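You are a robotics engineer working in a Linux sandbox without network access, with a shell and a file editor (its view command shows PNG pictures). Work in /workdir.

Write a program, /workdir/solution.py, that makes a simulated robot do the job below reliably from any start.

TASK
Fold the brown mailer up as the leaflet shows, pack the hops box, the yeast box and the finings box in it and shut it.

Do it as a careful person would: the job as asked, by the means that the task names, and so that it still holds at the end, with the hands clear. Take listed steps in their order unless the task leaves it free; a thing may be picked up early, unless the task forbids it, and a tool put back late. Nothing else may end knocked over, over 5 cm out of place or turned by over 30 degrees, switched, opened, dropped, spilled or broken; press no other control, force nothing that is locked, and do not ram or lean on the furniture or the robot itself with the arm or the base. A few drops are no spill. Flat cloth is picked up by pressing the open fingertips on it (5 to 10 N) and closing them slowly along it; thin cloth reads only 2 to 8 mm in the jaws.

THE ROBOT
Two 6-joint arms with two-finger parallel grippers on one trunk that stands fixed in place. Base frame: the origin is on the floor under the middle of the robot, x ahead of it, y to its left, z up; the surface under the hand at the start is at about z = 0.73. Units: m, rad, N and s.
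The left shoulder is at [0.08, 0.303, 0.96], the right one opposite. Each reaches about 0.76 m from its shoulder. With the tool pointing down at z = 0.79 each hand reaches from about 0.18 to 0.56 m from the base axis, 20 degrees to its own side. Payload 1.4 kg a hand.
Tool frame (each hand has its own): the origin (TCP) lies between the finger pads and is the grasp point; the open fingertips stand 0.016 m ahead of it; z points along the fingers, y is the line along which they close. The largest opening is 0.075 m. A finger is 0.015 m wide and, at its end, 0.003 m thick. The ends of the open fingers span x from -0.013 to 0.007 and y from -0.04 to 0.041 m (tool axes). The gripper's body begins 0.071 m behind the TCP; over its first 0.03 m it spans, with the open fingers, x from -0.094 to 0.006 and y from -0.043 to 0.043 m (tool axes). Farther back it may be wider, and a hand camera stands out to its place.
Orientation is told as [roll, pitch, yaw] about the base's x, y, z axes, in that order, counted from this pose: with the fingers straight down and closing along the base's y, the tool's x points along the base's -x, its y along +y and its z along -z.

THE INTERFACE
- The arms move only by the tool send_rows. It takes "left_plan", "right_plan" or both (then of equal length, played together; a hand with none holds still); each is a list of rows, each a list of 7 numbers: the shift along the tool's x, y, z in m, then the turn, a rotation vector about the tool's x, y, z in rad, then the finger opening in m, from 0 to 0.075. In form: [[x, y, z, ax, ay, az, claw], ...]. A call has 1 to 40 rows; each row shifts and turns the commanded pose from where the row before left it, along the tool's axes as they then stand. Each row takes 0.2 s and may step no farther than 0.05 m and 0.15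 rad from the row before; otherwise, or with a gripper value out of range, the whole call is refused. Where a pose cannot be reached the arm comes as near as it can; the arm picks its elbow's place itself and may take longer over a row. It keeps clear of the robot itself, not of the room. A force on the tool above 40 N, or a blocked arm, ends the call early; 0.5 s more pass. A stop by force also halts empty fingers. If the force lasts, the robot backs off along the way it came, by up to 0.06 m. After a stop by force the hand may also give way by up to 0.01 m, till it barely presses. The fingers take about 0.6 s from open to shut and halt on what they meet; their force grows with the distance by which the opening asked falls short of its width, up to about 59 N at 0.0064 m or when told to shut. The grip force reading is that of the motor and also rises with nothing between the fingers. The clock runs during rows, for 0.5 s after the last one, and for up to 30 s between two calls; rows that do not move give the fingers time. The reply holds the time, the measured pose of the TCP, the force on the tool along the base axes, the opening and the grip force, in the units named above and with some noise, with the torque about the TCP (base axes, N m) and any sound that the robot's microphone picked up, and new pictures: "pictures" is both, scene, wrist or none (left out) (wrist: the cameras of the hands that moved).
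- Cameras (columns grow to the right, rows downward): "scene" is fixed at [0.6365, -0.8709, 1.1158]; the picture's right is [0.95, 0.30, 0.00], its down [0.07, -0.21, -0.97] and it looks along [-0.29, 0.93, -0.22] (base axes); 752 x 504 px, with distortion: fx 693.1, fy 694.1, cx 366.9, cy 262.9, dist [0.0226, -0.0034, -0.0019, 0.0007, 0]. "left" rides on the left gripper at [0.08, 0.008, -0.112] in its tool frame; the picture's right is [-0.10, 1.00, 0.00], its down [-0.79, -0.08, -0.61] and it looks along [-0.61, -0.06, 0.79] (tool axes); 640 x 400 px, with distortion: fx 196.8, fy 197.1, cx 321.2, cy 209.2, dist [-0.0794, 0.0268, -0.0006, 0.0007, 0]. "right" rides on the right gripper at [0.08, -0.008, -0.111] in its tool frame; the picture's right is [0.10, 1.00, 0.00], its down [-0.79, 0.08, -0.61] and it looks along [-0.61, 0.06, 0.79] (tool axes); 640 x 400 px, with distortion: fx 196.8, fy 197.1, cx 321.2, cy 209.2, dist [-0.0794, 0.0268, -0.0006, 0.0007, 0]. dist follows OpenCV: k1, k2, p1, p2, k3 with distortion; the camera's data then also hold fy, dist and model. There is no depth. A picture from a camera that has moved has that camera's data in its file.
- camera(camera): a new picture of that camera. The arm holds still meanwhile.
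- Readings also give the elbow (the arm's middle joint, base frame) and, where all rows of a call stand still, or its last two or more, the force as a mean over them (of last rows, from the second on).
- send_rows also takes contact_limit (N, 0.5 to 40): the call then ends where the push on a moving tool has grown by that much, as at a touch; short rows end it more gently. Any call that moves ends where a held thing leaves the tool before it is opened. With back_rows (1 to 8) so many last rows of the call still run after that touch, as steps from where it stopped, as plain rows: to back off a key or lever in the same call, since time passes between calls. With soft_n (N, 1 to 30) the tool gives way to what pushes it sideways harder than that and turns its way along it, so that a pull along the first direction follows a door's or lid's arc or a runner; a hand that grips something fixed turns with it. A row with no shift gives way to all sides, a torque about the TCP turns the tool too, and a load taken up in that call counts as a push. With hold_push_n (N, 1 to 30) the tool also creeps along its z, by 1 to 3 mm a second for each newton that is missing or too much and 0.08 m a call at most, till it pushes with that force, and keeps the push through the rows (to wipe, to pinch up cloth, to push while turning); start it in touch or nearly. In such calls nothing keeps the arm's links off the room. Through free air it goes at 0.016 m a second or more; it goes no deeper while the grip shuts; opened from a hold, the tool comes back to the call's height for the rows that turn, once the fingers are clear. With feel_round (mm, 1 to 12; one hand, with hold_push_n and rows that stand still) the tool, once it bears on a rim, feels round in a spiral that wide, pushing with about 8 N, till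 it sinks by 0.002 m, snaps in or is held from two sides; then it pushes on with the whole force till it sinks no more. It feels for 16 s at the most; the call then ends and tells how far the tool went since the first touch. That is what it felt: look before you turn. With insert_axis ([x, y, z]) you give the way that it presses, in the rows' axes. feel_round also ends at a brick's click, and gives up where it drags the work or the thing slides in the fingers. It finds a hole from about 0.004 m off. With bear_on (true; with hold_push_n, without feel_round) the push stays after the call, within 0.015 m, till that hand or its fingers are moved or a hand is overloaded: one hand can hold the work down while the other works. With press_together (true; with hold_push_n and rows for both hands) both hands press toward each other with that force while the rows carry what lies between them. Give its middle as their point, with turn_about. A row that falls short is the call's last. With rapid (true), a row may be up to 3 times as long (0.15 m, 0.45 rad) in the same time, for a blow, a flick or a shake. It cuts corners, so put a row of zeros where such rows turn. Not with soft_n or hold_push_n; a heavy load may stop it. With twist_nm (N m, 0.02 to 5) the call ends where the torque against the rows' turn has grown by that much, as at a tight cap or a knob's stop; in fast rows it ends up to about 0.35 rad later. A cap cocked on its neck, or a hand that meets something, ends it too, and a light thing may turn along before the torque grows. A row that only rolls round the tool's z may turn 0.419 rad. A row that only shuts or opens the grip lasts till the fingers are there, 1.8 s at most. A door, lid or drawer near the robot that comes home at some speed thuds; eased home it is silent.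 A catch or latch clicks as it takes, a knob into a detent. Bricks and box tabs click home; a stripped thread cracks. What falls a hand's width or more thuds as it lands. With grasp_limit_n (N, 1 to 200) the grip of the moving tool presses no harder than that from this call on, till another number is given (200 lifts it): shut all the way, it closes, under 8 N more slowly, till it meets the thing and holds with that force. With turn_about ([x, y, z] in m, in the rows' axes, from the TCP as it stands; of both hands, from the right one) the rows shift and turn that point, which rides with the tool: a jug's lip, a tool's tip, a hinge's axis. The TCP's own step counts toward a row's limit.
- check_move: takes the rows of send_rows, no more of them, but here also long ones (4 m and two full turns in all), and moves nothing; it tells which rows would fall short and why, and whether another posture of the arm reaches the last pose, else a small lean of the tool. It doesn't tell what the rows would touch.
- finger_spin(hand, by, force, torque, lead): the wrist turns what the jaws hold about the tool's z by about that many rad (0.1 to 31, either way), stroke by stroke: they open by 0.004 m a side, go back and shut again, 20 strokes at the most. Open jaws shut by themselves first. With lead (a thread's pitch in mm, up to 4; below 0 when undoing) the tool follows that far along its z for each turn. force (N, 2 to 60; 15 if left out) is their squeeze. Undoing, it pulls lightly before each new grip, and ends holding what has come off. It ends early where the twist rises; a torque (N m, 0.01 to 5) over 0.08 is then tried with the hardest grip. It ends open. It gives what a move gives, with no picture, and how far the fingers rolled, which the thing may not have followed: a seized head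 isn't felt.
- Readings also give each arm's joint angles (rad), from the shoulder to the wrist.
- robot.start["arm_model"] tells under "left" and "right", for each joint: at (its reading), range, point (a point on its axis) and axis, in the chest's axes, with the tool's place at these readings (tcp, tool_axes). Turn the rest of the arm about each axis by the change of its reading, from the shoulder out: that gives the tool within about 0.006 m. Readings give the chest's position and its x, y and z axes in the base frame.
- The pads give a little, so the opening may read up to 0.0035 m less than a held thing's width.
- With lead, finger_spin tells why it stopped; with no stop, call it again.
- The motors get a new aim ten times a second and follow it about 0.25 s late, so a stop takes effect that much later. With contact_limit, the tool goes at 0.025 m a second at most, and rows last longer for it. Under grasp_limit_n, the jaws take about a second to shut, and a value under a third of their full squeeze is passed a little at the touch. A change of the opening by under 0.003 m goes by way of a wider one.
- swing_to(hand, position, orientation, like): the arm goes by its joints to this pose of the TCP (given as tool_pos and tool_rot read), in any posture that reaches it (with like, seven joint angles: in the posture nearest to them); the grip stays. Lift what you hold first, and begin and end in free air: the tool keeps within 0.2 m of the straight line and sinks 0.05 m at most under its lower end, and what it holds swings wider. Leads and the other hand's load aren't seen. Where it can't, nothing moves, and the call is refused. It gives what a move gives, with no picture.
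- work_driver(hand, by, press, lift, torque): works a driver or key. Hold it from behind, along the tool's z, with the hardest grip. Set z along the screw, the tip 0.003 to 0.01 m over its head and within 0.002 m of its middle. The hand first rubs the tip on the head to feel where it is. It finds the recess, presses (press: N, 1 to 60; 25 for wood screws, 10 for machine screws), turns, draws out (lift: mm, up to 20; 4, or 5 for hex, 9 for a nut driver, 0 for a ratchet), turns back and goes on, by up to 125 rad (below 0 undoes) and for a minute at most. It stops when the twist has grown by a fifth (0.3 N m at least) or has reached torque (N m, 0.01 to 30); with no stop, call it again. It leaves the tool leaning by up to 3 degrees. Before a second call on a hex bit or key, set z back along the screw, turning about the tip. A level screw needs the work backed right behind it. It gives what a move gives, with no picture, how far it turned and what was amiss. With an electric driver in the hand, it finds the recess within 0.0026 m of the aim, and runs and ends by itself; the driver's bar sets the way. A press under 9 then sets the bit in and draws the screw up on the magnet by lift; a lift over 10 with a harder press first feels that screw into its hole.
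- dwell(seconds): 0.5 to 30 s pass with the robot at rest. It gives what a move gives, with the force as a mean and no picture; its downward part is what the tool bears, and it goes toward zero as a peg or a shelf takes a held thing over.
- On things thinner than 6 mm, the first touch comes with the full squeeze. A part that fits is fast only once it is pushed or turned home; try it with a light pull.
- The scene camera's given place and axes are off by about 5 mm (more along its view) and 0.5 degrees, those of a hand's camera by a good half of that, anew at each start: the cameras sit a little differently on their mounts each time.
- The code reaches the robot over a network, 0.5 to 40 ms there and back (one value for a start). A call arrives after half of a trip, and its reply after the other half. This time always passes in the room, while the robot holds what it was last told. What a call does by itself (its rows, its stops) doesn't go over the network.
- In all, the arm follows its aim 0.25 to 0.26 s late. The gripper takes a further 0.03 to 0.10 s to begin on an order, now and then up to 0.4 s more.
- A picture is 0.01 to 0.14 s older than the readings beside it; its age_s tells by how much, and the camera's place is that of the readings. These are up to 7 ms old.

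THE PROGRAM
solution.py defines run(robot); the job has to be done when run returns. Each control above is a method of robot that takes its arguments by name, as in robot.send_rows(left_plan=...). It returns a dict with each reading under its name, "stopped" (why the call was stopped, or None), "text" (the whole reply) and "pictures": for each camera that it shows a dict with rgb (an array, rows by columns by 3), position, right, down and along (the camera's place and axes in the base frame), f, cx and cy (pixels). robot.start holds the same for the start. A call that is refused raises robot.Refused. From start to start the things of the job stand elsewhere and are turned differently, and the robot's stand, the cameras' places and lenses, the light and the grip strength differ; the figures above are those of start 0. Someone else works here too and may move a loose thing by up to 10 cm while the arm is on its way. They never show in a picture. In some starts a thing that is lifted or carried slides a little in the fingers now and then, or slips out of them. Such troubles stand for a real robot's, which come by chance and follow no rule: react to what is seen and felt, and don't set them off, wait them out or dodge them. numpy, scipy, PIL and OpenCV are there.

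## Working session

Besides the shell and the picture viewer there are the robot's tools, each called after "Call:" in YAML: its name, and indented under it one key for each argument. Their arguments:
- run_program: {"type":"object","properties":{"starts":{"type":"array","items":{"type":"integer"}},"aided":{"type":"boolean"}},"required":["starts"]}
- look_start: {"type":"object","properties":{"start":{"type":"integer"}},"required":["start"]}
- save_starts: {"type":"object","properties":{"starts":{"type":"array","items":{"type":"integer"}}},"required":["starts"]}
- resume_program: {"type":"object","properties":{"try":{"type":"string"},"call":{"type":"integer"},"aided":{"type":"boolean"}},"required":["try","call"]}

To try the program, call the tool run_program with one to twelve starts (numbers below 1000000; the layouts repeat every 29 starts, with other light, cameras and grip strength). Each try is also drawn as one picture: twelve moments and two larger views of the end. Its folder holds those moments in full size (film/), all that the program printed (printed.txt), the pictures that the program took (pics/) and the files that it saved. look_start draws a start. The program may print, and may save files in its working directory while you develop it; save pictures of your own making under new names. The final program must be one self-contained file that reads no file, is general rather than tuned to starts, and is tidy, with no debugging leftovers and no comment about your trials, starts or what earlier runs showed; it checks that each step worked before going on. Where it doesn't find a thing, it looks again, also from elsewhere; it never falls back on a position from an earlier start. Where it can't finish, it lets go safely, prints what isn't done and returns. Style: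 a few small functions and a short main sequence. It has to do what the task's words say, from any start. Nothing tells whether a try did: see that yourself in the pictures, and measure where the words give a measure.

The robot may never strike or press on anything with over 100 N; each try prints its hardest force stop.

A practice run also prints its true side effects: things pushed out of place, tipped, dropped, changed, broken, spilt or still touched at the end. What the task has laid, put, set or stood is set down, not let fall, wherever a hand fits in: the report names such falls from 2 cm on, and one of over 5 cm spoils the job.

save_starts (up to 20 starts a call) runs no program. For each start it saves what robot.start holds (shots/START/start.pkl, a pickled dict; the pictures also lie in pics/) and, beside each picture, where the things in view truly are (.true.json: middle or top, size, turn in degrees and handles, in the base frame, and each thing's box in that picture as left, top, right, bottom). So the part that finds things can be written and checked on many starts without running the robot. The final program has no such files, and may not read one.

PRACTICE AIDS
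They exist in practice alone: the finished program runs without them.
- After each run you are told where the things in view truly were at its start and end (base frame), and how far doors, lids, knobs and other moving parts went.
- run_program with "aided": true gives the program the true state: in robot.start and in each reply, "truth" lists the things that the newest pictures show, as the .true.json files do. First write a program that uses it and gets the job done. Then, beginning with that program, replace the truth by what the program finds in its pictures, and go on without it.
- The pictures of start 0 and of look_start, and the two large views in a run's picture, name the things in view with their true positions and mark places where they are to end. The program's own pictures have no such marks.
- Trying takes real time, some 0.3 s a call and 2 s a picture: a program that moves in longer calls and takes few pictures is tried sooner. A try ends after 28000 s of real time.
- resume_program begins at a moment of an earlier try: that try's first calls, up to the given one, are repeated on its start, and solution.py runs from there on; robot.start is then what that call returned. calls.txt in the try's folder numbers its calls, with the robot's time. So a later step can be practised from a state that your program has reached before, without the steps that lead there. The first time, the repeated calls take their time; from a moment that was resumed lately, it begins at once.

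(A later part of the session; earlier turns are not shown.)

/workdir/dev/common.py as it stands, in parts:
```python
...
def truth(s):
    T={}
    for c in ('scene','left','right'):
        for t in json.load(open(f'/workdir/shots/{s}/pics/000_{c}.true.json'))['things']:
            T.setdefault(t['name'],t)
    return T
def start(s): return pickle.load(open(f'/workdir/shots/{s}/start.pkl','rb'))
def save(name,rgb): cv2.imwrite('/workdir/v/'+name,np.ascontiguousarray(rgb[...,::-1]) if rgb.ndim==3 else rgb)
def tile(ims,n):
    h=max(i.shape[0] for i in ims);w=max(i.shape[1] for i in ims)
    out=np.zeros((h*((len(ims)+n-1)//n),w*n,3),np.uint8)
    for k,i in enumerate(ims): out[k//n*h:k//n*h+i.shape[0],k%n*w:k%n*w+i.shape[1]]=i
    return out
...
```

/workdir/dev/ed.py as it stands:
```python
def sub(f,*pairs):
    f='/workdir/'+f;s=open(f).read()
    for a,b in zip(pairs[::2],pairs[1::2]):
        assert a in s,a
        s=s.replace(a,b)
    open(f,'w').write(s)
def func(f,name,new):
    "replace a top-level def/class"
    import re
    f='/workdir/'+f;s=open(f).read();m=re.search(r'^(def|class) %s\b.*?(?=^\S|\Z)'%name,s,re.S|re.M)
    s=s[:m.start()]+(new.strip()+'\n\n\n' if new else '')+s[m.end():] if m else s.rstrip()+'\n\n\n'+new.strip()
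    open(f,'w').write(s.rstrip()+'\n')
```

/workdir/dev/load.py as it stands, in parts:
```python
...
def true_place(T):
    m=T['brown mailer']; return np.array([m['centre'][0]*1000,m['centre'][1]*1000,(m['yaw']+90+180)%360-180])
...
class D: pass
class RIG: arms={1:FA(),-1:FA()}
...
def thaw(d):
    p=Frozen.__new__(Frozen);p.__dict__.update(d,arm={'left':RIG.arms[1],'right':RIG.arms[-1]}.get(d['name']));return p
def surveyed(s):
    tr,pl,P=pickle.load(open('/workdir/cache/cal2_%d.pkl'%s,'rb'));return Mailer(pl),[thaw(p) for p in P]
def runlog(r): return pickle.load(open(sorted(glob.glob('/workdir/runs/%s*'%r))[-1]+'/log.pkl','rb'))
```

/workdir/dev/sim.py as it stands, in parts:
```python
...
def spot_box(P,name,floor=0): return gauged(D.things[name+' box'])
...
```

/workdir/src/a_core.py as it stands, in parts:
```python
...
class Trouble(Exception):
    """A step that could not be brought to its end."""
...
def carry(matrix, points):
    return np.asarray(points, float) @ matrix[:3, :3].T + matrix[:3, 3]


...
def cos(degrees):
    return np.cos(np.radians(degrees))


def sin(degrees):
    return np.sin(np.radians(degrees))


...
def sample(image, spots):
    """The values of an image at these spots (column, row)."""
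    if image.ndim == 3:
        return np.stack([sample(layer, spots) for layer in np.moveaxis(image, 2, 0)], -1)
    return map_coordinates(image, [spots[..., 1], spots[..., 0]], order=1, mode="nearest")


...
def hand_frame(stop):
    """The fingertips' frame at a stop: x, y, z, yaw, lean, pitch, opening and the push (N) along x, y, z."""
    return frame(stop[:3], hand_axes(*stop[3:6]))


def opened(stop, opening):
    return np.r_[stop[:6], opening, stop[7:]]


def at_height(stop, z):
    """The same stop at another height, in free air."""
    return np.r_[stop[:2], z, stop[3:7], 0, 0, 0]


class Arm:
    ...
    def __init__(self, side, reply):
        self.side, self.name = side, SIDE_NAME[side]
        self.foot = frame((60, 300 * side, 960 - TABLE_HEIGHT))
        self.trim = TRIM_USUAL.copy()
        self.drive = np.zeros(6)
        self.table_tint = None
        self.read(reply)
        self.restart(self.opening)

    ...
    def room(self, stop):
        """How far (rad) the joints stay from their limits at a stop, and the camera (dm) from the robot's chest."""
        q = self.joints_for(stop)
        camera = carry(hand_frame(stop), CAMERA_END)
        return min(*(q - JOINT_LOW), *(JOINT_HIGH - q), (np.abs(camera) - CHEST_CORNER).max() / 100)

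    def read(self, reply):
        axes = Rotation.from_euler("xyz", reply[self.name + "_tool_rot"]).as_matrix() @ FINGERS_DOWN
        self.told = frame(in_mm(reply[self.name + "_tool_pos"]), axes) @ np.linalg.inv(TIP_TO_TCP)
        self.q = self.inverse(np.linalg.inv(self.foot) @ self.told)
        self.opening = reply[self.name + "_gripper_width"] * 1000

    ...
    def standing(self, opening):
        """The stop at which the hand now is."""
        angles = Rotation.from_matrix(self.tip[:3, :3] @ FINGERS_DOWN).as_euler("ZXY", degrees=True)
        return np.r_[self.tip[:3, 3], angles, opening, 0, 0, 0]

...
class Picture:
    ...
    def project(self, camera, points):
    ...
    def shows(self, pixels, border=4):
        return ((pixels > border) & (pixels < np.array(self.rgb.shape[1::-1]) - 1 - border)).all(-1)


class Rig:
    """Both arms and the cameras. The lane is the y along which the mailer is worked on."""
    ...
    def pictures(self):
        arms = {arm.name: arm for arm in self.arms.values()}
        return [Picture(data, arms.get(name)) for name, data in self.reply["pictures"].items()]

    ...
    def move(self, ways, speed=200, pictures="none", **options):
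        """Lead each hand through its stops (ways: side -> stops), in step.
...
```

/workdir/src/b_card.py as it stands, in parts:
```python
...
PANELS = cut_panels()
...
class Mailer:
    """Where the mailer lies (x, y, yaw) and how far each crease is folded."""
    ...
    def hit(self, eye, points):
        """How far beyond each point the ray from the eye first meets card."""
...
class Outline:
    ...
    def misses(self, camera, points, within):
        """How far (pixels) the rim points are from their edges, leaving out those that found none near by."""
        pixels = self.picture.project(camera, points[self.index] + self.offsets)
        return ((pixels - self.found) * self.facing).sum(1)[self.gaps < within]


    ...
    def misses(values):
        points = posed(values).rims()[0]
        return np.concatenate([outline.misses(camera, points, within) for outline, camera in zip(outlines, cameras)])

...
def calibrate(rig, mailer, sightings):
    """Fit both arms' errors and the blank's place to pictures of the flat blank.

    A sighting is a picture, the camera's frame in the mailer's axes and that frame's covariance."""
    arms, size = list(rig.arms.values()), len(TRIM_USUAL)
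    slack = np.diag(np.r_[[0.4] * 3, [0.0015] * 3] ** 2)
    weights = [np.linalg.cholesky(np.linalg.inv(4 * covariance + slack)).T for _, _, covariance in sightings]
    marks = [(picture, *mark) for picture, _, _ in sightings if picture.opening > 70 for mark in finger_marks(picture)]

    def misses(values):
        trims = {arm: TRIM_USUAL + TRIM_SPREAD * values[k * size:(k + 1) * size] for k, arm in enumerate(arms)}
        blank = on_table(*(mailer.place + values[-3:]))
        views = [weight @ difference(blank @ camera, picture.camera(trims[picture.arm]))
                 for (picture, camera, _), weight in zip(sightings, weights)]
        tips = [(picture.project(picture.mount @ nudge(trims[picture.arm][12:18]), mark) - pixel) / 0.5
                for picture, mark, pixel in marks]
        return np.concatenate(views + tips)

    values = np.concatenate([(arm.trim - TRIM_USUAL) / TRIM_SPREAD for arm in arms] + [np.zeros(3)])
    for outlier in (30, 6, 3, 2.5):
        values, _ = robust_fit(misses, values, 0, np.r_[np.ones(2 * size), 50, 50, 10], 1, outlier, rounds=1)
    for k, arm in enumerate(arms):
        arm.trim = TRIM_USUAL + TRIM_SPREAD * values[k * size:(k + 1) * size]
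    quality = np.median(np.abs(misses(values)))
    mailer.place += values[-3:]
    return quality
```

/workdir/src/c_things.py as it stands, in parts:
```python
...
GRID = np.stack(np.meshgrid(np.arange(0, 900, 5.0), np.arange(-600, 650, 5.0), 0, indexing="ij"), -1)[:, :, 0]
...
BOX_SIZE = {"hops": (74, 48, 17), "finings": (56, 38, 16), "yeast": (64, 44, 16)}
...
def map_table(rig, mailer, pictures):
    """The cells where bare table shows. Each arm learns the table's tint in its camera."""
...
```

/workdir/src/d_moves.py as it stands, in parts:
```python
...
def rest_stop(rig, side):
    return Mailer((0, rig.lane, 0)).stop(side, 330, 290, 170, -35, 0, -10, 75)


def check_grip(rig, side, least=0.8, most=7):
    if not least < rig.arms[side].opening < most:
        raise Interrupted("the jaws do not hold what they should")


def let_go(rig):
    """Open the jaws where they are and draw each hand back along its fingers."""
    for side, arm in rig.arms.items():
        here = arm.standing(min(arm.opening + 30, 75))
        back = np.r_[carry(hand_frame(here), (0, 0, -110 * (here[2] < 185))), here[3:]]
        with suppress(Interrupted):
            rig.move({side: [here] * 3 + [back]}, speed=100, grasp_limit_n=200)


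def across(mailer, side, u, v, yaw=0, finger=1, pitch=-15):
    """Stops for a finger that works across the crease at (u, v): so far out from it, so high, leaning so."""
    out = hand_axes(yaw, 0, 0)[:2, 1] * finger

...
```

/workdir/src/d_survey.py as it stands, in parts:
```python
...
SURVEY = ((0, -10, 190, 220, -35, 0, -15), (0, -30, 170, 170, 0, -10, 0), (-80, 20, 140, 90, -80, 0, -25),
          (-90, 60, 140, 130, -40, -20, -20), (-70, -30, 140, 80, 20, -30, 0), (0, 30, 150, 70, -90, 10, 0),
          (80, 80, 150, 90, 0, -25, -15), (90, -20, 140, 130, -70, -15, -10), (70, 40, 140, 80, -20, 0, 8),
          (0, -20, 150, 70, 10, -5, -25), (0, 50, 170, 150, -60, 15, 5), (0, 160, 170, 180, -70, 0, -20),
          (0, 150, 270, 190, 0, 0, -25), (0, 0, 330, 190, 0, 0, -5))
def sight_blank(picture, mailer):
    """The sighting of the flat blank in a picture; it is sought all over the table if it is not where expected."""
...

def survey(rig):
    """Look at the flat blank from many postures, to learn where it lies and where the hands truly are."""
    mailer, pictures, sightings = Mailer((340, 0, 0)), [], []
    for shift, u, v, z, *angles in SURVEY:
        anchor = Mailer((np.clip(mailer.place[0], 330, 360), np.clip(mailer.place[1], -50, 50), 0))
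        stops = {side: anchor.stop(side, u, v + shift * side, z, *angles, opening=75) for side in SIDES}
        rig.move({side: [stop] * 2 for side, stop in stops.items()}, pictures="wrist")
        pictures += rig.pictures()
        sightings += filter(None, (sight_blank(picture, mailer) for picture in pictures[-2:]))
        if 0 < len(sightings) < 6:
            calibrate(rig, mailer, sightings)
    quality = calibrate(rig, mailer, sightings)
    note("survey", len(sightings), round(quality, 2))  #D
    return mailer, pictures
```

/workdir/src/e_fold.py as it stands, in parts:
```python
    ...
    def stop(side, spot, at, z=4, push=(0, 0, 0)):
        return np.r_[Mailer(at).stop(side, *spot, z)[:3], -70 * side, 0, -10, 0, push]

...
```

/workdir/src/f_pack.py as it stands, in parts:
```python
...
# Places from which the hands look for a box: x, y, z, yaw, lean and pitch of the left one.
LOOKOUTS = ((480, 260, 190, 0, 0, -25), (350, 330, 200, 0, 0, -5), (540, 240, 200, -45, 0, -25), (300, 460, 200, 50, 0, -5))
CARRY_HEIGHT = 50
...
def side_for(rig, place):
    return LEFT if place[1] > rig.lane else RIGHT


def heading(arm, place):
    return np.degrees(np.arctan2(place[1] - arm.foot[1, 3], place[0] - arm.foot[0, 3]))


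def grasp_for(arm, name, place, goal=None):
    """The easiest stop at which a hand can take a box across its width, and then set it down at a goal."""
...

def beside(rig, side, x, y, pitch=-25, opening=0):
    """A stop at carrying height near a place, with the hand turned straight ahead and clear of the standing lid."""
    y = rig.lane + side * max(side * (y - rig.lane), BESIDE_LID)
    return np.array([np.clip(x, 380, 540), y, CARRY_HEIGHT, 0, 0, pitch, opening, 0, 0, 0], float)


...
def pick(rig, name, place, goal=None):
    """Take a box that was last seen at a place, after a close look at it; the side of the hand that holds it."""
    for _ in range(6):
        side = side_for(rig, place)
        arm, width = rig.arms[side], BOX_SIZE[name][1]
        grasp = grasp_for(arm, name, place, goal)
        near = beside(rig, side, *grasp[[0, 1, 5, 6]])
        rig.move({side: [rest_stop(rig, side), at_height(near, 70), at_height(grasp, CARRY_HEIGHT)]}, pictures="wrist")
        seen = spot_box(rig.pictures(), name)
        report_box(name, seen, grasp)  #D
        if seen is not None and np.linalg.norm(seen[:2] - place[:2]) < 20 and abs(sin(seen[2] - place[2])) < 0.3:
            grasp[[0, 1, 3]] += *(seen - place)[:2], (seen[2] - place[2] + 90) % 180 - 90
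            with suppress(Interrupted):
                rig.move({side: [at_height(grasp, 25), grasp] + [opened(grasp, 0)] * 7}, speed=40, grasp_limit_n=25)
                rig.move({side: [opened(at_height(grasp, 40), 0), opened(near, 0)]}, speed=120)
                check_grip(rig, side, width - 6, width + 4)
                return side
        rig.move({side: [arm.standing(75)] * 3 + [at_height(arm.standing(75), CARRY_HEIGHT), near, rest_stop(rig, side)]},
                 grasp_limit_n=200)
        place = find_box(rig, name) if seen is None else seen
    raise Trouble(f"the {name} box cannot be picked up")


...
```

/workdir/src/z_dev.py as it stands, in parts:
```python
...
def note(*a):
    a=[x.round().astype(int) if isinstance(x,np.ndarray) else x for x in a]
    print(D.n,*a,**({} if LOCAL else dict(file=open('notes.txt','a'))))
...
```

```bash
cd /workdir; ./nt 051_start0 | tail -12; cat dev/pics.py dev/load.py; cd dev; python pics.py 051_start0 "[16,17,18,19,20]" left 3 "" 0.8 2>&1 | tail -3
```

```text
16 survey 24 0.68
"""python pics.py RUN "[calls]" cam cols [crop x0,y0,x1,y1] [scale]"""
import sys,glob,pickle,cv2,numpy as np
from common import save,tile
r=sorted(glob.glob('/workdir/runs/%s*'%sys.argv[1]))[-1];L=pickle.load(open(r+'/log.pkl','rb'));calls=eval(sys.argv[2]);ims=[]
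for e in L:
    for p in e['pictures']:
        if (calls is None or e['n'] in calls) and p['name'] in sys.argv[3]:
            im=p['rgb'].copy()
            if len(sys.argv)>5 and p['name']=='scene': x0,y0,x1,y1=eval(sys.argv[5]);im=im[y0:y1,x0:x1]
            sc=float(sys.argv[6]) if len(sys.argv)>6 else 1
            im=cv2.resize(im,None,fx=sc,fy=sc,interpolation=cv2.INTER_AREA if sc<1 else cv2.INTER_CUBIC)
            if ims: im=cv2.resize(im,ims[0].shape[1::-1])
            cv2.putText(im,'%d %s'%(e['n'],p['name'][0]),(4,16),0,.6,(255,255,0),2);ims.append(im)
save('a.png',tile(ims,int(sys.argv[4])))
import glob,pickle,time,sys,os
os.environ.setdefault('OMP_NUM_THREADS','1');os.environ.setdefault('OPENBLAS_NUM_THREADS','1')
for _f in sorted(glob.glob('/workdir/src/[a-y]_*.py')): exec(compile(open(_f).read(),_f,'exec'))
np.set_printoptions(precision=2,suppress=True,linewidth=220)
from common import truth,start,save,tile
def true_place(T):
    m=T['brown mailer']; return np.array([m['centre'][0]*1000,m['centre'][1]*1000,(m['yaw']+90+180)%360-180])
class FA: pass
class D: pass
class RIG: arms={1:FA(),-1:FA()}
class Frozen(Picture):
    def camera(s): return s.mount
def thaw(d):
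    p=Frozen.__new__(Frozen);p.__dict__.update(d,arm={'left':RIG.arms[1],'right':RIG.arms[-1]}.get(d['name']));return p
def surveyed(s):
    tr,pl,P=pickle.load(open('/workdir/cache/cal2_%d.pkl'%s,'rb'));return Mailer(pl),[thaw(p) for p in P]
def runlog(r): return pickle.load(open(sorted(glob.glob('/workdir/runs/%s*'%r))[-1]+'/log.pkl','rb'))
```

View /workdir/v/a.png

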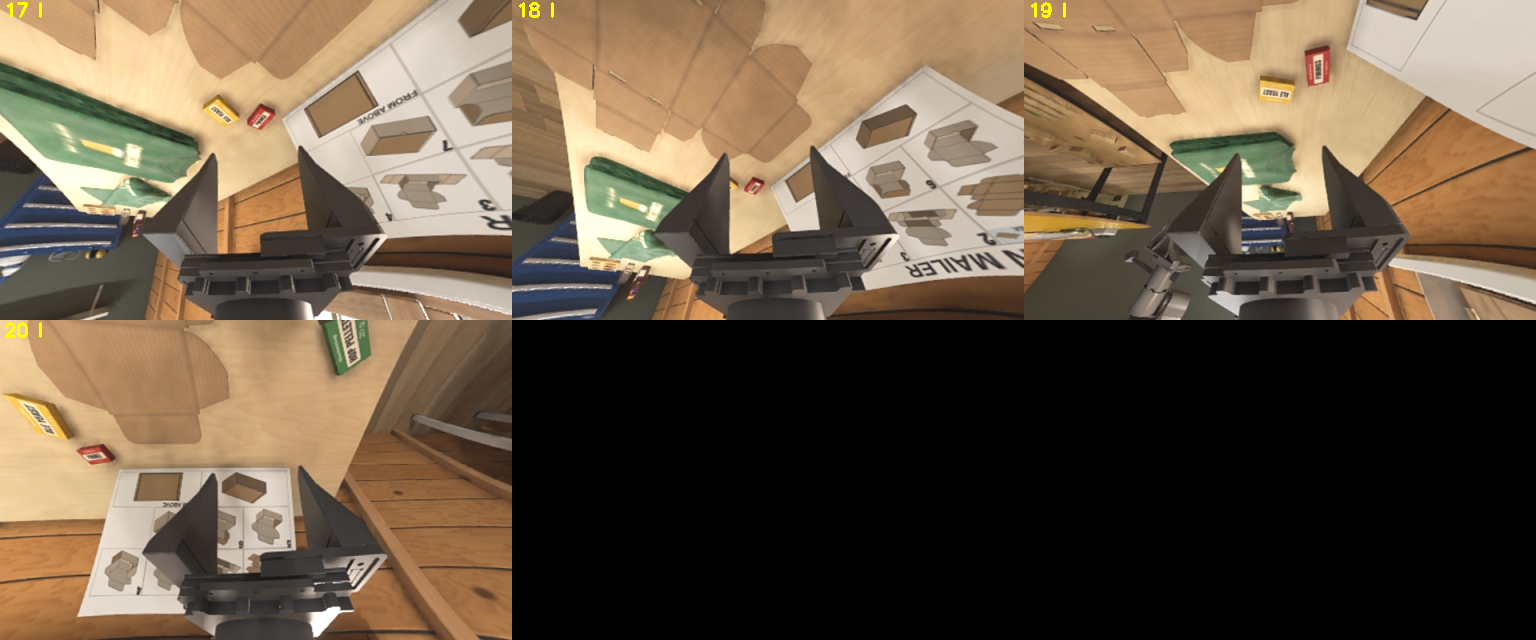

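```bash
cd /workdir/dev; cat > t19.py <<'E'
exec(open('load.py').read())
m,P=surveyed(0);map_table(RIG,m,P);print([a.table_tint for a in RIG.arms.values()])
for e in runlog('051_start0'):
    for p in e['pictures']:
        p=thaw(p)
        if p.arm:
            spot_box([p],'hops');print(e['n'],p.name,D.fits[1:])
for i,p in enumerate(P):
    spot_box([p],'hops')
    if D.fits[1:]: print(i,p.name,D.fits[1:])
E
python t19.py | cut -c1-200
```

```text
[array([0.1576, 0.2849], dtype=float32), array([0.1397, 0.2513], dtype=float32)]
17 right [(array([ 498.5727, -137.9756,  125.4897]), np.float64(135.57488363339777)), (array([ 973.6657, -581.9477,  151.4508]), np.float64(8.466551874157089)), (array([ 946.6963, -343.2136,  114.8226
17 left []
18 right [(array([ 501.5713, -127.5254,   87.3365]), np.float64(72.31064468681619)), (array([ 637.581 , -264.8158,   65.5854]), np.float64(64.47037105148938)), (array([ 935.5683, -239.2113,    3.471 ]
18 left [(array([ 501.2042, -128.3923,   74.2967]), np.float64(238.22897809176055))]
19 right []
19 left [(array([601.2844,  18.6094,  36.4156]), np.float64(164.1205110028716))]
20 right [(array([ 923.2432, -256.9527,   60.5549]), np.float64(234.97760300660673))]
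20 left []
0 right [(array([ 524.6218, -192.4723,  106.0883]), np.float64(126.96608172458093))]
1 left [(array([606.6785, -18.4791,  86.8535]), np.float64(149.46737843432823))]
2 right [(array([ 502.6809, -117.7451,   59.1722]), np.float64(87.3807234677516)), (array([ 961.117 , -539.2624,   80.0271]), np.float64(112.0537371876305))]
3 left [(array([ 506.8   , -131.5438,  207.7738]), np.float64(59.399608627581884)), (array([698.3623,  34.6161,  79.5792]), np.float64(23.851123371373426)), (array([ 982.2596, -553.6592,   16.5765]), 
5 left [(array([651.1886,  54.9902,  16.5172]), np.float64(136.59157079322912)), (array([ 497.9455, -171.7475,  114.6041]), np.float64(6.274290288082572)), (array([1107.2994, -537.487 ,   53.7867]), n
6 right [(array([ 649.7654, -279.5959,   68.0606]), np.float64(150.8998613702355))]
7 left [(array([525.0707, -70.9348,  53.1994]), np.float64(101.94700565670041)), (array([ 997.2984, -485.1629,    9.4858]), np.float64(39.85760103473834))]
8 right [(array([ 507.5022, -131.2498,  104.2604]), np.float64(33.6962966074063)), (array([851.9363, -74.4477,   5.5661]), np.float64(6.994807573284201)), (array([ 713.2209, -162.1451,   22.7095]), np
9 left [(array([ 507.2408, -120.1557,   11.989 ]), np.float64(99.38865620755665)), (array([686.4718,  49.9799,   7.37  ]), np.float64(6.221183661476247))]
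11 left [(array([ 694.2478,   36.7999, -112.7738]), np.float64(191.7959183008884))]
12 right [(array([ 572.583 , -218.4819,   40.6775]), np.float64(70.78582358824825)), (array([589.7716, -34.3499,  76.7402]), np.float64(38.5866114822384))]
13 left [(array([520.9015, -81.9107, 145.5723]), np.float64(137.2289664608123))]
15 left [(array([ 506.8167, -109.6357,   60.0659]), np.float64(7.5073755014594425)), (array([830.2393, -57.1365, 209.0557]), np.float64(119.49235546408119))]
16 right [(array([ 635.9594, -279.8149,   66.9616]), np.float64(174.45184977542888))]
18 right [(array([ 507.3013, -112.8767,   63.8855]), np.float64(65.6735956535933))]
19 left [(array([ 509.6192, -132.4027,   77.1036]), np.float64(120.53670664844533)), (array([ 966.1092, -469.7333,   81.095 ]), np.float64(68.25070394370938))]
20 right [(array([ 614.8113, -256.1493,   38.5602]), np.float64(162.4088314266242)), (array([146.5618, 488.5699,  80.7262]), np.float64(37.148396599107926))]
21 left [(array([555.5542, -49.5965,  58.2677]), np.float64(69.70706545146885))]
23 left [(array([728.7835,  39.4733, 150.0982]), np.float64(24.329753097603387)), (array([561.0884, -38.9257, 217.0754]), np.float64(93.01444670713187)), (array([ 984.4548, -566.7045,  165.0218]), np.
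24 right [(array([ 497.5354, -140.0129,  -55.6511]), np.float64(131.3813897214886)), (array([ 972.1265, -562.4344,  129.7659]), np.float64(16.591305739609393)), (array([ 933.3851, -281.3982,   46.6233
26 right [(array([495.4604, -91.9952,  36.9944]), np.float64(12.584732853711966)), (array([ 627.2703, -258.9469,  121.8021]), np.float64(91.885405396845))]
27 left [(array([ 503.0546, -132.1243,   75.4435]), np.float64(248.37479175819652))]
```

```bash
cd /workdir/dev; cat common.py | head -30; cat > t20.py <<'E'
exec(open('load.py').read())
for s in range(29):
    T=truth(s);print(s,true_place(T).round(),*[(n[0],*(np.array(T[n+' box']['centre'][:2])*1000).round().astype(int).tolist()) for n in BOX_SIZE if n+' box' in T])
E
python t20.py; cat t10.py
```

```text
import json,pickle,numpy as np,cv2
def truth(s):
    T={}
    for c in ('scene','left','right'):
        for t in json.load(open(f'/workdir/shots/{s}/pics/000_{c}.true.json'))['things']:
            T.setdefault(t['name'],t)
    return T
def start(s): return pickle.load(open(f'/workdir/shots/{s}/start.pkl','rb'))
def save(name,rgb): cv2.imwrite('/workdir/v/'+name,np.ascontiguousarray(rgb[...,::-1]) if rgb.ndim==3 else rgb)
def tile(ims,n):
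    h=max(i.shape[0] for i in ims);w=max(i.shape[1] for i in ims)
    out=np.zeros((h*((len(ims)+n-1)//n),w*n,3),np.uint8)
    for k,i in enumerate(ims): out[k//n*h:k//n*h+i.shape[0],k%n*w:k%n*w+i.shape[1]]=i
    return out
from scipy.spatial.transform import Rotation as Rot
np.set_printoptions(precision=4,suppress=True,linewidth=200)
def camR(p): return np.array([p['right'],p['down'],p['along']]).T
def K(p): return np.array([[p['f'],0,p['cx']],[0,p['fy'],p['cy']],[0,0,1.]])
def proj(p,X,R=None,t=None):
    R=camR(p) if R is None else R; t=np.array(p['position']) if t is None else t
    c=(X-t)@R; z=np.maximum(c[...,2],1e-4); x=c[...,0]/z; y=c[...,1]/z; r=x*x+y*y; k1,k2,p1,p2,k3=p['dist']
    g=1+k1*r+k2*r*r
    return np.stack([p['f']*(x*g+2*p1*x*y+p2*(r+2*x*x))+p['cx'],p['fy']*(y*g+p1*(r+2*y*y)+2*p2*x*y)+p['cy']],-1)
def frame(T):
    m=T['brown mailer']; return np.array([*m['centre'][:2],0.73]),Rot.from_euler('z',m['yaw']+90,degrees=True).as_matrix()
def ortho(p,o,M,sc=2,U=(-150,330),V=(-260,260),z=3,R=None,t=None):
    u=np.arange(U[1],U[0],-1/sc);v=np.arange(V[1],V[0],-1/sc); uu,vv=np.meshgrid(u,v,indexing='ij')
    X=o+np.stack([uu,vv,np.full_like(uu,z)],-1)@M.T/1000
    q=proj(p,X,R,t).astype(np.float32)
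    return cv2.remap(p['rgb'],q[...,0],q[...,1],cv2.INTER_CUBIC)
0 [250. 151.  43.] ('h', 127, 484) ('f', 608, 260) ('y', 581, 180)
1 [332. 103.  12.] ('h', 454, 350) ('f', 588, -86) ('y', 476, -269)
2 [292. -99.   1.] ('h', 547, 131) ('f', 492, -338) ('y', 400, -400)
3 [ 289. -109.   -1.] ('h', 313, 207) ('f', 542, -362) ('y', 392, -338)
4 [370. -76. -13.] ('h', 610, 166) ('f', 657, -340) ('y', 548, -344)
5 [296.  29.  18.] ('h', 517, 295) ('f', 500, -267) ('y', 530, -118)
6 [391. -47.  -2.] ('h', 602, 195) ('f', 689, -358) ('y', 543, -317)
7 [271.  78. -17.] ('h', 536, 238) ('f', 529, -187) ('y', 359, -182)
8 [375.  93. -13.] ('h', 570, 333) ('f', 519, -243) ('y', 612, -258)
9 [363. -63.  21.] ('h', 462, 183) ('f', 652, -216) ('y', 580, -319)
10 [286. -19.   6.] ('h', 386, 268) ('f', 560, -261) ('y', 475, -240)
11 [310.  47. -20.] ('h', 500, 299) ('f', 585, -190) ('y', 363, -189)
12 [265. -25. -17.] ('h', 497, 172) ('f', 267, -353) ('y', 539, -261)
13 [347. 104.  13.] ('h', 530, 355) ('f', 592, -108) ('y', 409, -230)
14 [ 316. -143.  -17.] ('h', 542, 56) ('f', 612, -379) ('y', 487, -420)
15 [344.  44.  18.] ('h', 604, 332) ('f', 670, -268) ('y', 472, -242)
16 [286.   6.   9.] ('h', 452, 269) ('f', 622, -308) ('y', 462, -242)
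17 [393.  -4. -36.] ('h', 641, 252) ('f', 686, -301) ('y', 520, -299)
18 [307.  51. -34.] ('h', 506, 319) ('f', 596, -255) ('y', 494, -239)
19 [405.  13.  14.] ('h', 624, 228) ('f', 580, -292) ('y', 401, -290)
20 [292. -24.   1.] ('h', 591, 236) ('f', 398, -224) ('y', 693, -249)
21 [257.  35.   4.] ('h', 352, 336) ('f', 546, -92) ('y', 490, -248)
22 [355. -37.  25.] ('h', 389, 232) ('f', 557, -277) ('y', 677, -275)
23 [294.  -9.  -3.] ('h', 487, 198) ('f', 499, -273) ('y', 401, -272)
24 [315.  10.  12.] ('h', 442, 306) ('f', 664, -235) ('y', 528, -139)
25 [327. -71. -13.] ('h', 598, 168) ('f', 575, -309) ('y', 416, -310)
26 [257. -61.   0.] ('h', 479, 191) ('f', 525, -294) ('y', 428, -315)
27 [282. -68.   3.] ('h', 493, 188) ('f', 535, -259) ('y', 421, -290)
28 [299.  46.   6.] ('h', 534, 337) ('f', 636, -174) ('y', 512, -163)
from load import *
names=set()
for s in range(29):
    T=truth(s);names|={n for n in T if not n.startswith('brown mailer')}
    f=lambda n:'%4d %4d %4d'%(T[n]['centre'][0]*1000,T[n]['centre'][1]*1000,T[n]['yaw']) if n in T else '      -       '
    print('%2d'%s,'%4d %4d %4d'%tuple(true_place(T)),'|',' | '.join(f(n+' box') for n in ('hops','yeast','finings')),np.round(np.array(start(s)['pictures']['scene']['position'])*1000-(0,0,730)))
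print(names)
```

```bash
cd /workdir/dev; cat > t21.py <<'E'
exec(open('load.py').read())
class R: start=start(0)
rig=Rig(R);P={p.arm.side:p for p in rig.pictures() if p.arm}
mask=np.zeros((400,640),np.uint8)
for poly in ([(269,190),(178,294),(272,320)],[(372,182),(488,300),(376,300)],[(180,290),(488,290),(450,400),(215,400)]): cv2.fillConvexPoly(mask,np.int32(poly),1)
L=eval(sys.argv[1]) if len(sys.argv)>1 else LOOKOUTS
ims=[]
for lane in (-60,0,60):
    m=Mailer((365,lane,0),dict.fromkeys(PANELS,90)|{'base':0,'lid':0,'tuck':0,('wing',1):0,('wing',-1):0})
    cnt=np.zeros(GRID.shape[:2]);G=GRID+(0,0,10)
    for lo in L:
        for s in SIDES:
            st=Mailer((0,lane,0)).stop(s,*lo,75);p=P[s];cam=hand_frame(st)@p.mount
            if s==1: print(lane,lo,round(rig.arms[s].room(st),2),cam[:3,3].round())
            ok=np.linalg.norm(G-cam[:3,3],axis=2)<480
            for d in ((45,0,0),(-45,0,0),(0,45,0),(0,-45,0),(0,0,0)):
                px=p.project(cam,G+d);ok&=p.shows(px)&(sample(mask,px)==0)&(m.hit(cam[:3,3],(G+d).reshape(-1,3))>0).reshape(ok.shape)&(((G-cam[:3,3])@cam[:3,2])>30)
            cnt+=ok
    im=np.stack([np.minimum(cnt,3)*80]*3,-1).astype(np.uint8);im[cnt==0]=(120,0,0)
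    for s in range(29):
        for n in BOX_SIZE:
            c=np.array(truth(s)[n+' box']['centre'])*1000;cv2.circle(im,(int((c[1]+600)/5),int(c[0]/5)),1,(0,200,0),-1)
    ims.append(cv2.resize(im[::-1,::-1],None,fx=1.6,fy=1.6))
save('a.png',tile(ims,3))
E
python t21.py "((480, 260, 190, 0, 0, -25), (350, 330, 200, 0, 0, -5), (540, 240, 200, -45, 0, -25), (460,380,200,40,0,-15),(260, 330, 190, 0, 0, 15), (190, 470, 190, 40, 0, 12))"
```

```text
-60 (480, 260, 190, 0, 0, -25) 0.77 [354. 208. 272.]
-60 (350, 330, 200, 0, 0, -5) 0.42 [260. 278. 320.]
-60 (540, 240, 200, -45, 0, -25) 0.52 [456. 275. 282.]
-60 (460, 380, 200, 40, 0, -15) 0.46 [371. 255. 303.]
-60 (260, 330, 190, 0, 0, 15) 0.2 [216. 278. 334.]
-60 (190, 470, 190, 40, 0, 12) 0.24 [146. 383. 331.]
0 (480, 260, 190, 0, 0, -25) 0.8 [354. 268. 272.]
0 (350, 330, 200, 0, 0, -5) 0.42 [260. 338. 320.]
0 (540, 240, 200, -45, 0, -25) 0.5 [456. 335. 282.]
0 (460, 380, 200, 40, 0, -15) 0.47 [371. 315. 303.]
0 (260, 330, 190, 0, 0, 15) 0.2 [216. 338. 334.]
0 (190, 470, 190, 40, 0, 12) 0.23 [146. 443. 331.]
60 (480, 260, 190, 0, 0, -25) 0.8 [354. 328. 272.]
60 (350, 330, 200, 0, 0, -5) 0.41 [260. 398. 320.]
60 (540, 240, 200, -45, 0, -25) 0.45 [456. 395. 282.]
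60 (460, 380, 200, 40, 0, -15) 0.46 [371. 375. 303.]
60 (260, 330, 190, 0, 0, 15) 0.2 [216. 398. 334.]
60 (190, 470, 190, 40, 0, 12) 0.19 [146. 503. 331.]
```

View /workdir/v/a.png

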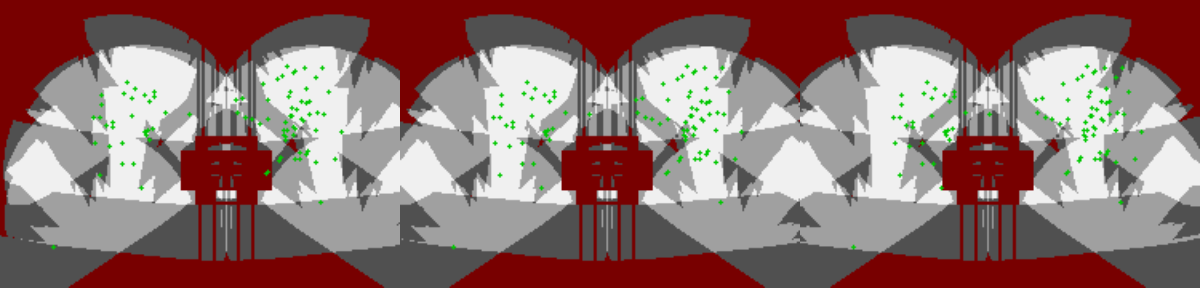

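```bash
cd /workdir/dev; python - <<'E'
exec(open('load.py').read())
m,P=surveyed(14)
ims=[cv2.resize(start(s)['pictures']['scene']['rgb'],(597,400)) for s in (0,14)]+[p.rgb for p in P[-4:] if p.name=='left']
save('a.png',tile(ims,2))
E
```

```text
(no output)
```

View /workdir/v/a.png

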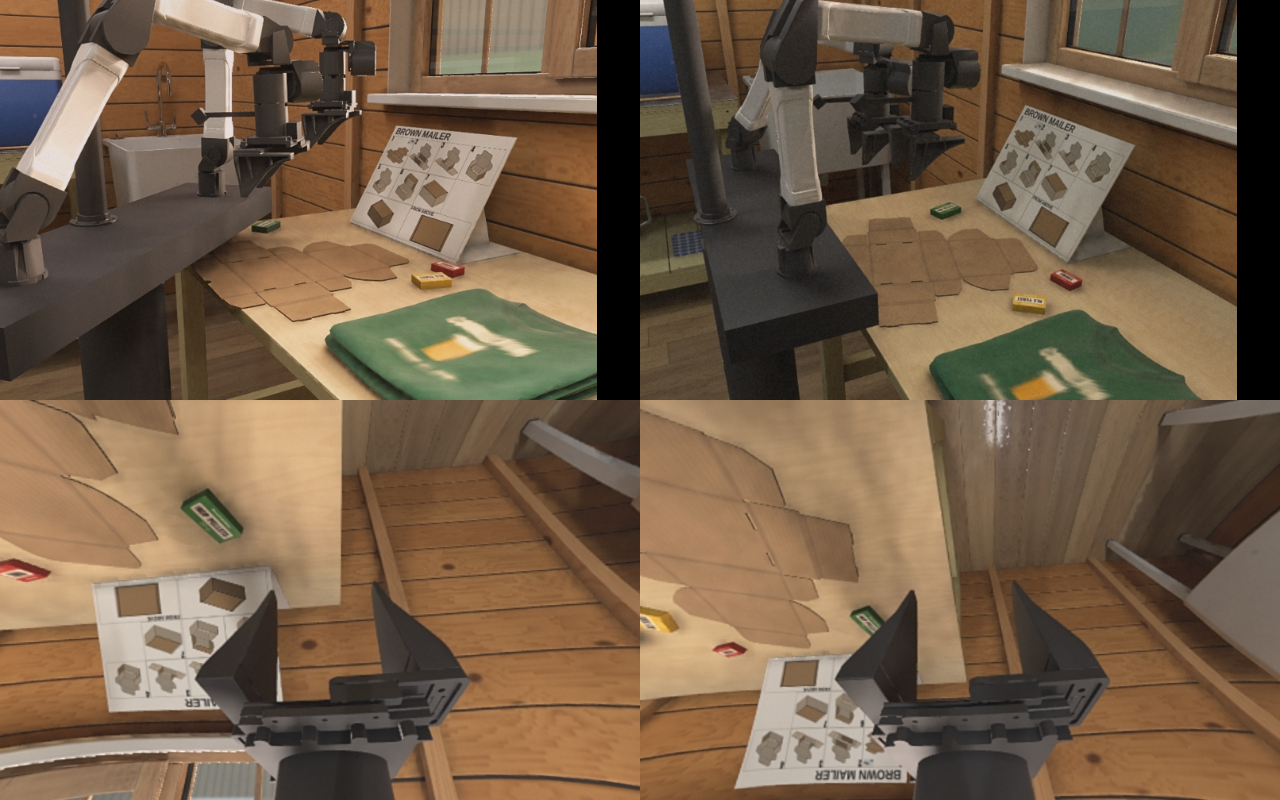

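```bash
cd /workdir/dev; cat > t22.py <<'E'
exec(open('load.py').read())
class R: start=start(0)
rig=Rig(R)
for s in range(29):
    T=truth(s)
    for n in BOX_SIZE:
        t=T[n+' box'];pl=np.r_[np.array(t['centre'][:2])*1000,t['yaw']];arm=rig.arms[side_for(rig,pl)];g=grasp_for(arm,n,pl)
        sk=(g[3]-pl[2]+90)%180-90
        if abs(sk)>1 or g[4] or abs(g[5]+25)>15: print(s,n,pl.round(),'rel',round((pl[2]-heading(arm,pl)+90)%180-90),'skew',round(sk),g[3:7].round(),round(min(arm.room(g),arm.room(at_height(g,50))),2))
E
python t22.py
```

```text
0 hops [ 127.  484. -101.] rel 9 skew 0 [79.  0.  5. 72.] 0.13
4 hops [610. 166. -99.] rel -85 skew 0 [-99.   9. -25.  72.] 0.13
4 finings [ 657. -340.   70.] rel 74 skew -16 [ 54.   0. -45.  75.] 0.16
12 finings [ 267. -353.  -37.] rel -23 skew -16 [-53.   0. -25.  75.] 0.13
14 finings [ 612. -379.  -79.] rel -71 skew 8 [-71.   0. -30.  70.] 0.21
17 finings [ 686. -301.  -73.] rel -73 skew 24 [-49.   0. -50.  75.] 0.29
20 yeast [ 693. -249.  -30.] rel -35 skew 0 [-30.   0. -45.  68.] 0.38
22 yeast [ 677. -275.   59.] rel 57 skew -8 [ 51.   0. -45.  75.] 0.23
```

```bash
cd /workdir/dev; python - <<'E'
from ed import *
sub('src/f_pack.py','''(540, 240, 200, -45, 0, -25), (300, 460, 200, 50, 0, -5))''','''(260, 330, 190, 0, 0, 15),
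            (190, 450, 190, 40, 0, 12), (420, 340, 200, 40, 0, -15), (520, 240, 200, -45, 0, -25))''',
'''        rig.move({side: [rest_stop(rig, side), at_height(near, 70), at_height(grasp, CARRY_HEIGHT)]}, pictures="wrist")
''','''        rig.move({side: [rest_stop(rig, side), at_height(near, 70), close_view(grasp)]}, pictures="wrist")
''','''                rig.move({side: [at_height(grasp, 25), grasp] + [opened(grasp, 0)] * 7}, speed=40, grasp_limit_n=25)
''','''                rig.move({side: [at_height(grasp, 45)]})
                rig.move({side: [grasp] + [opened(grasp, 0)] * 7}, speed=40, grasp_limit_n=25)
''','''                return side
''','''                arm.way_back = [opened(stop, 0) for stop in (at_height(near, 100), at_height(grasp, 40), grasp)]
                return side
''','''def beside(''','''def close_view(grasp):
    """A stop over a grasp from which the hand's camera looks down on the box steeply enough."""
    steeper = max(-28 - grasp[5], 0)
    return at_height(grasp, CARRY_HEIGHT) + steeper * np.r_[-3 * cos(grasp[3]), -3 * sin(grasp[3]), 2, 0, 0, 1, np.zeros(4)]


def beside(''','''    check_grip(rig, side, width - 6, width + 4)
    rig.move({side: [stop]}, speed=30)  #D set
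''','''    rig.arms[side].way_back = []
    check_grip(rig, side, width - 6, width + 4)
    rig.move({side: [stop]}, speed=30)  #D set
''')
sub('src/a_core.py',"        self.table_tint = None\n","        self.table_tint, self.way_back = None, []\n")
func('src/d_moves.py','let_go','''
def let_go(rig):
    """Put back a box that is being carried, open the jaws and draw each hand back along its fingers."""
    for side, arm in rig.arms.items():
        with suppress(Interrupted):
            if arm.way_back and arm.opening > 25:
                rig.move({side: [at_height(arm.stop, max(arm.stop[2], 100)), *arm.way_back]}, speed=80)
        here, arm.way_back = arm.standing(min(arm.opening + 30, 75)), []
        back = np.r_[carry(hand_frame(here), (0, 0, -110 * (here[2] < 185))), here[3:]]
        with suppress(Interrupted):
            rig.move({side: [here] * 3 + [back]}, speed=100, grasp_limit_n=200)
''')
func('src/d_survey.py','survey','''
def survey(rig):
    """Look at the flat blank from many postures, to learn where it lies and where the hands truly are."""
    mailer, pictures, sightings = Mailer((340, 0, 0)), [], []
    for _ in range(3):
        for shift, u, v, z, *angles in SURVEY:
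            anchor = Mailer((np.clip(mailer.place[0], 330, 360), np.clip(mailer.place[1], -50, 50), 0))
            stops = {side: anchor.stop(side, u, v + shift * side, z, *angles, opening=75) for side in SIDES}
            rig.move({side: [stop] * 2 for side, stop in stops.items()}, pictures="wrist")
            pictures += rig.pictures()
            sightings += filter(None, (sight_blank(picture, mailer) for picture in pictures[-2:]))
            if 0 < len(sightings) < 6:
                calibrate(rig, mailer, sightings)
        if len(sightings) > 12 and calibrate(rig, mailer, sightings) < 1:
            return mailer, pictures
        pictures, sightings = [], []
    raise Trouble("the flat mailer is not to be seen")
''')
sub('src/b_card.py',"    mailer.place += values[-3:]\n","    mailer.place += values[-3:]\n    note('calibrated', len(sightings), round(quality, 2), round(np.percentile(np.abs(misses(np.r_[values[:-3], 0, 0, 0])), 90), 2)) if len(sightings) > 6 else 0  #D\n")
E
cd ..; ./mk x21
```

```text
(no output)
```

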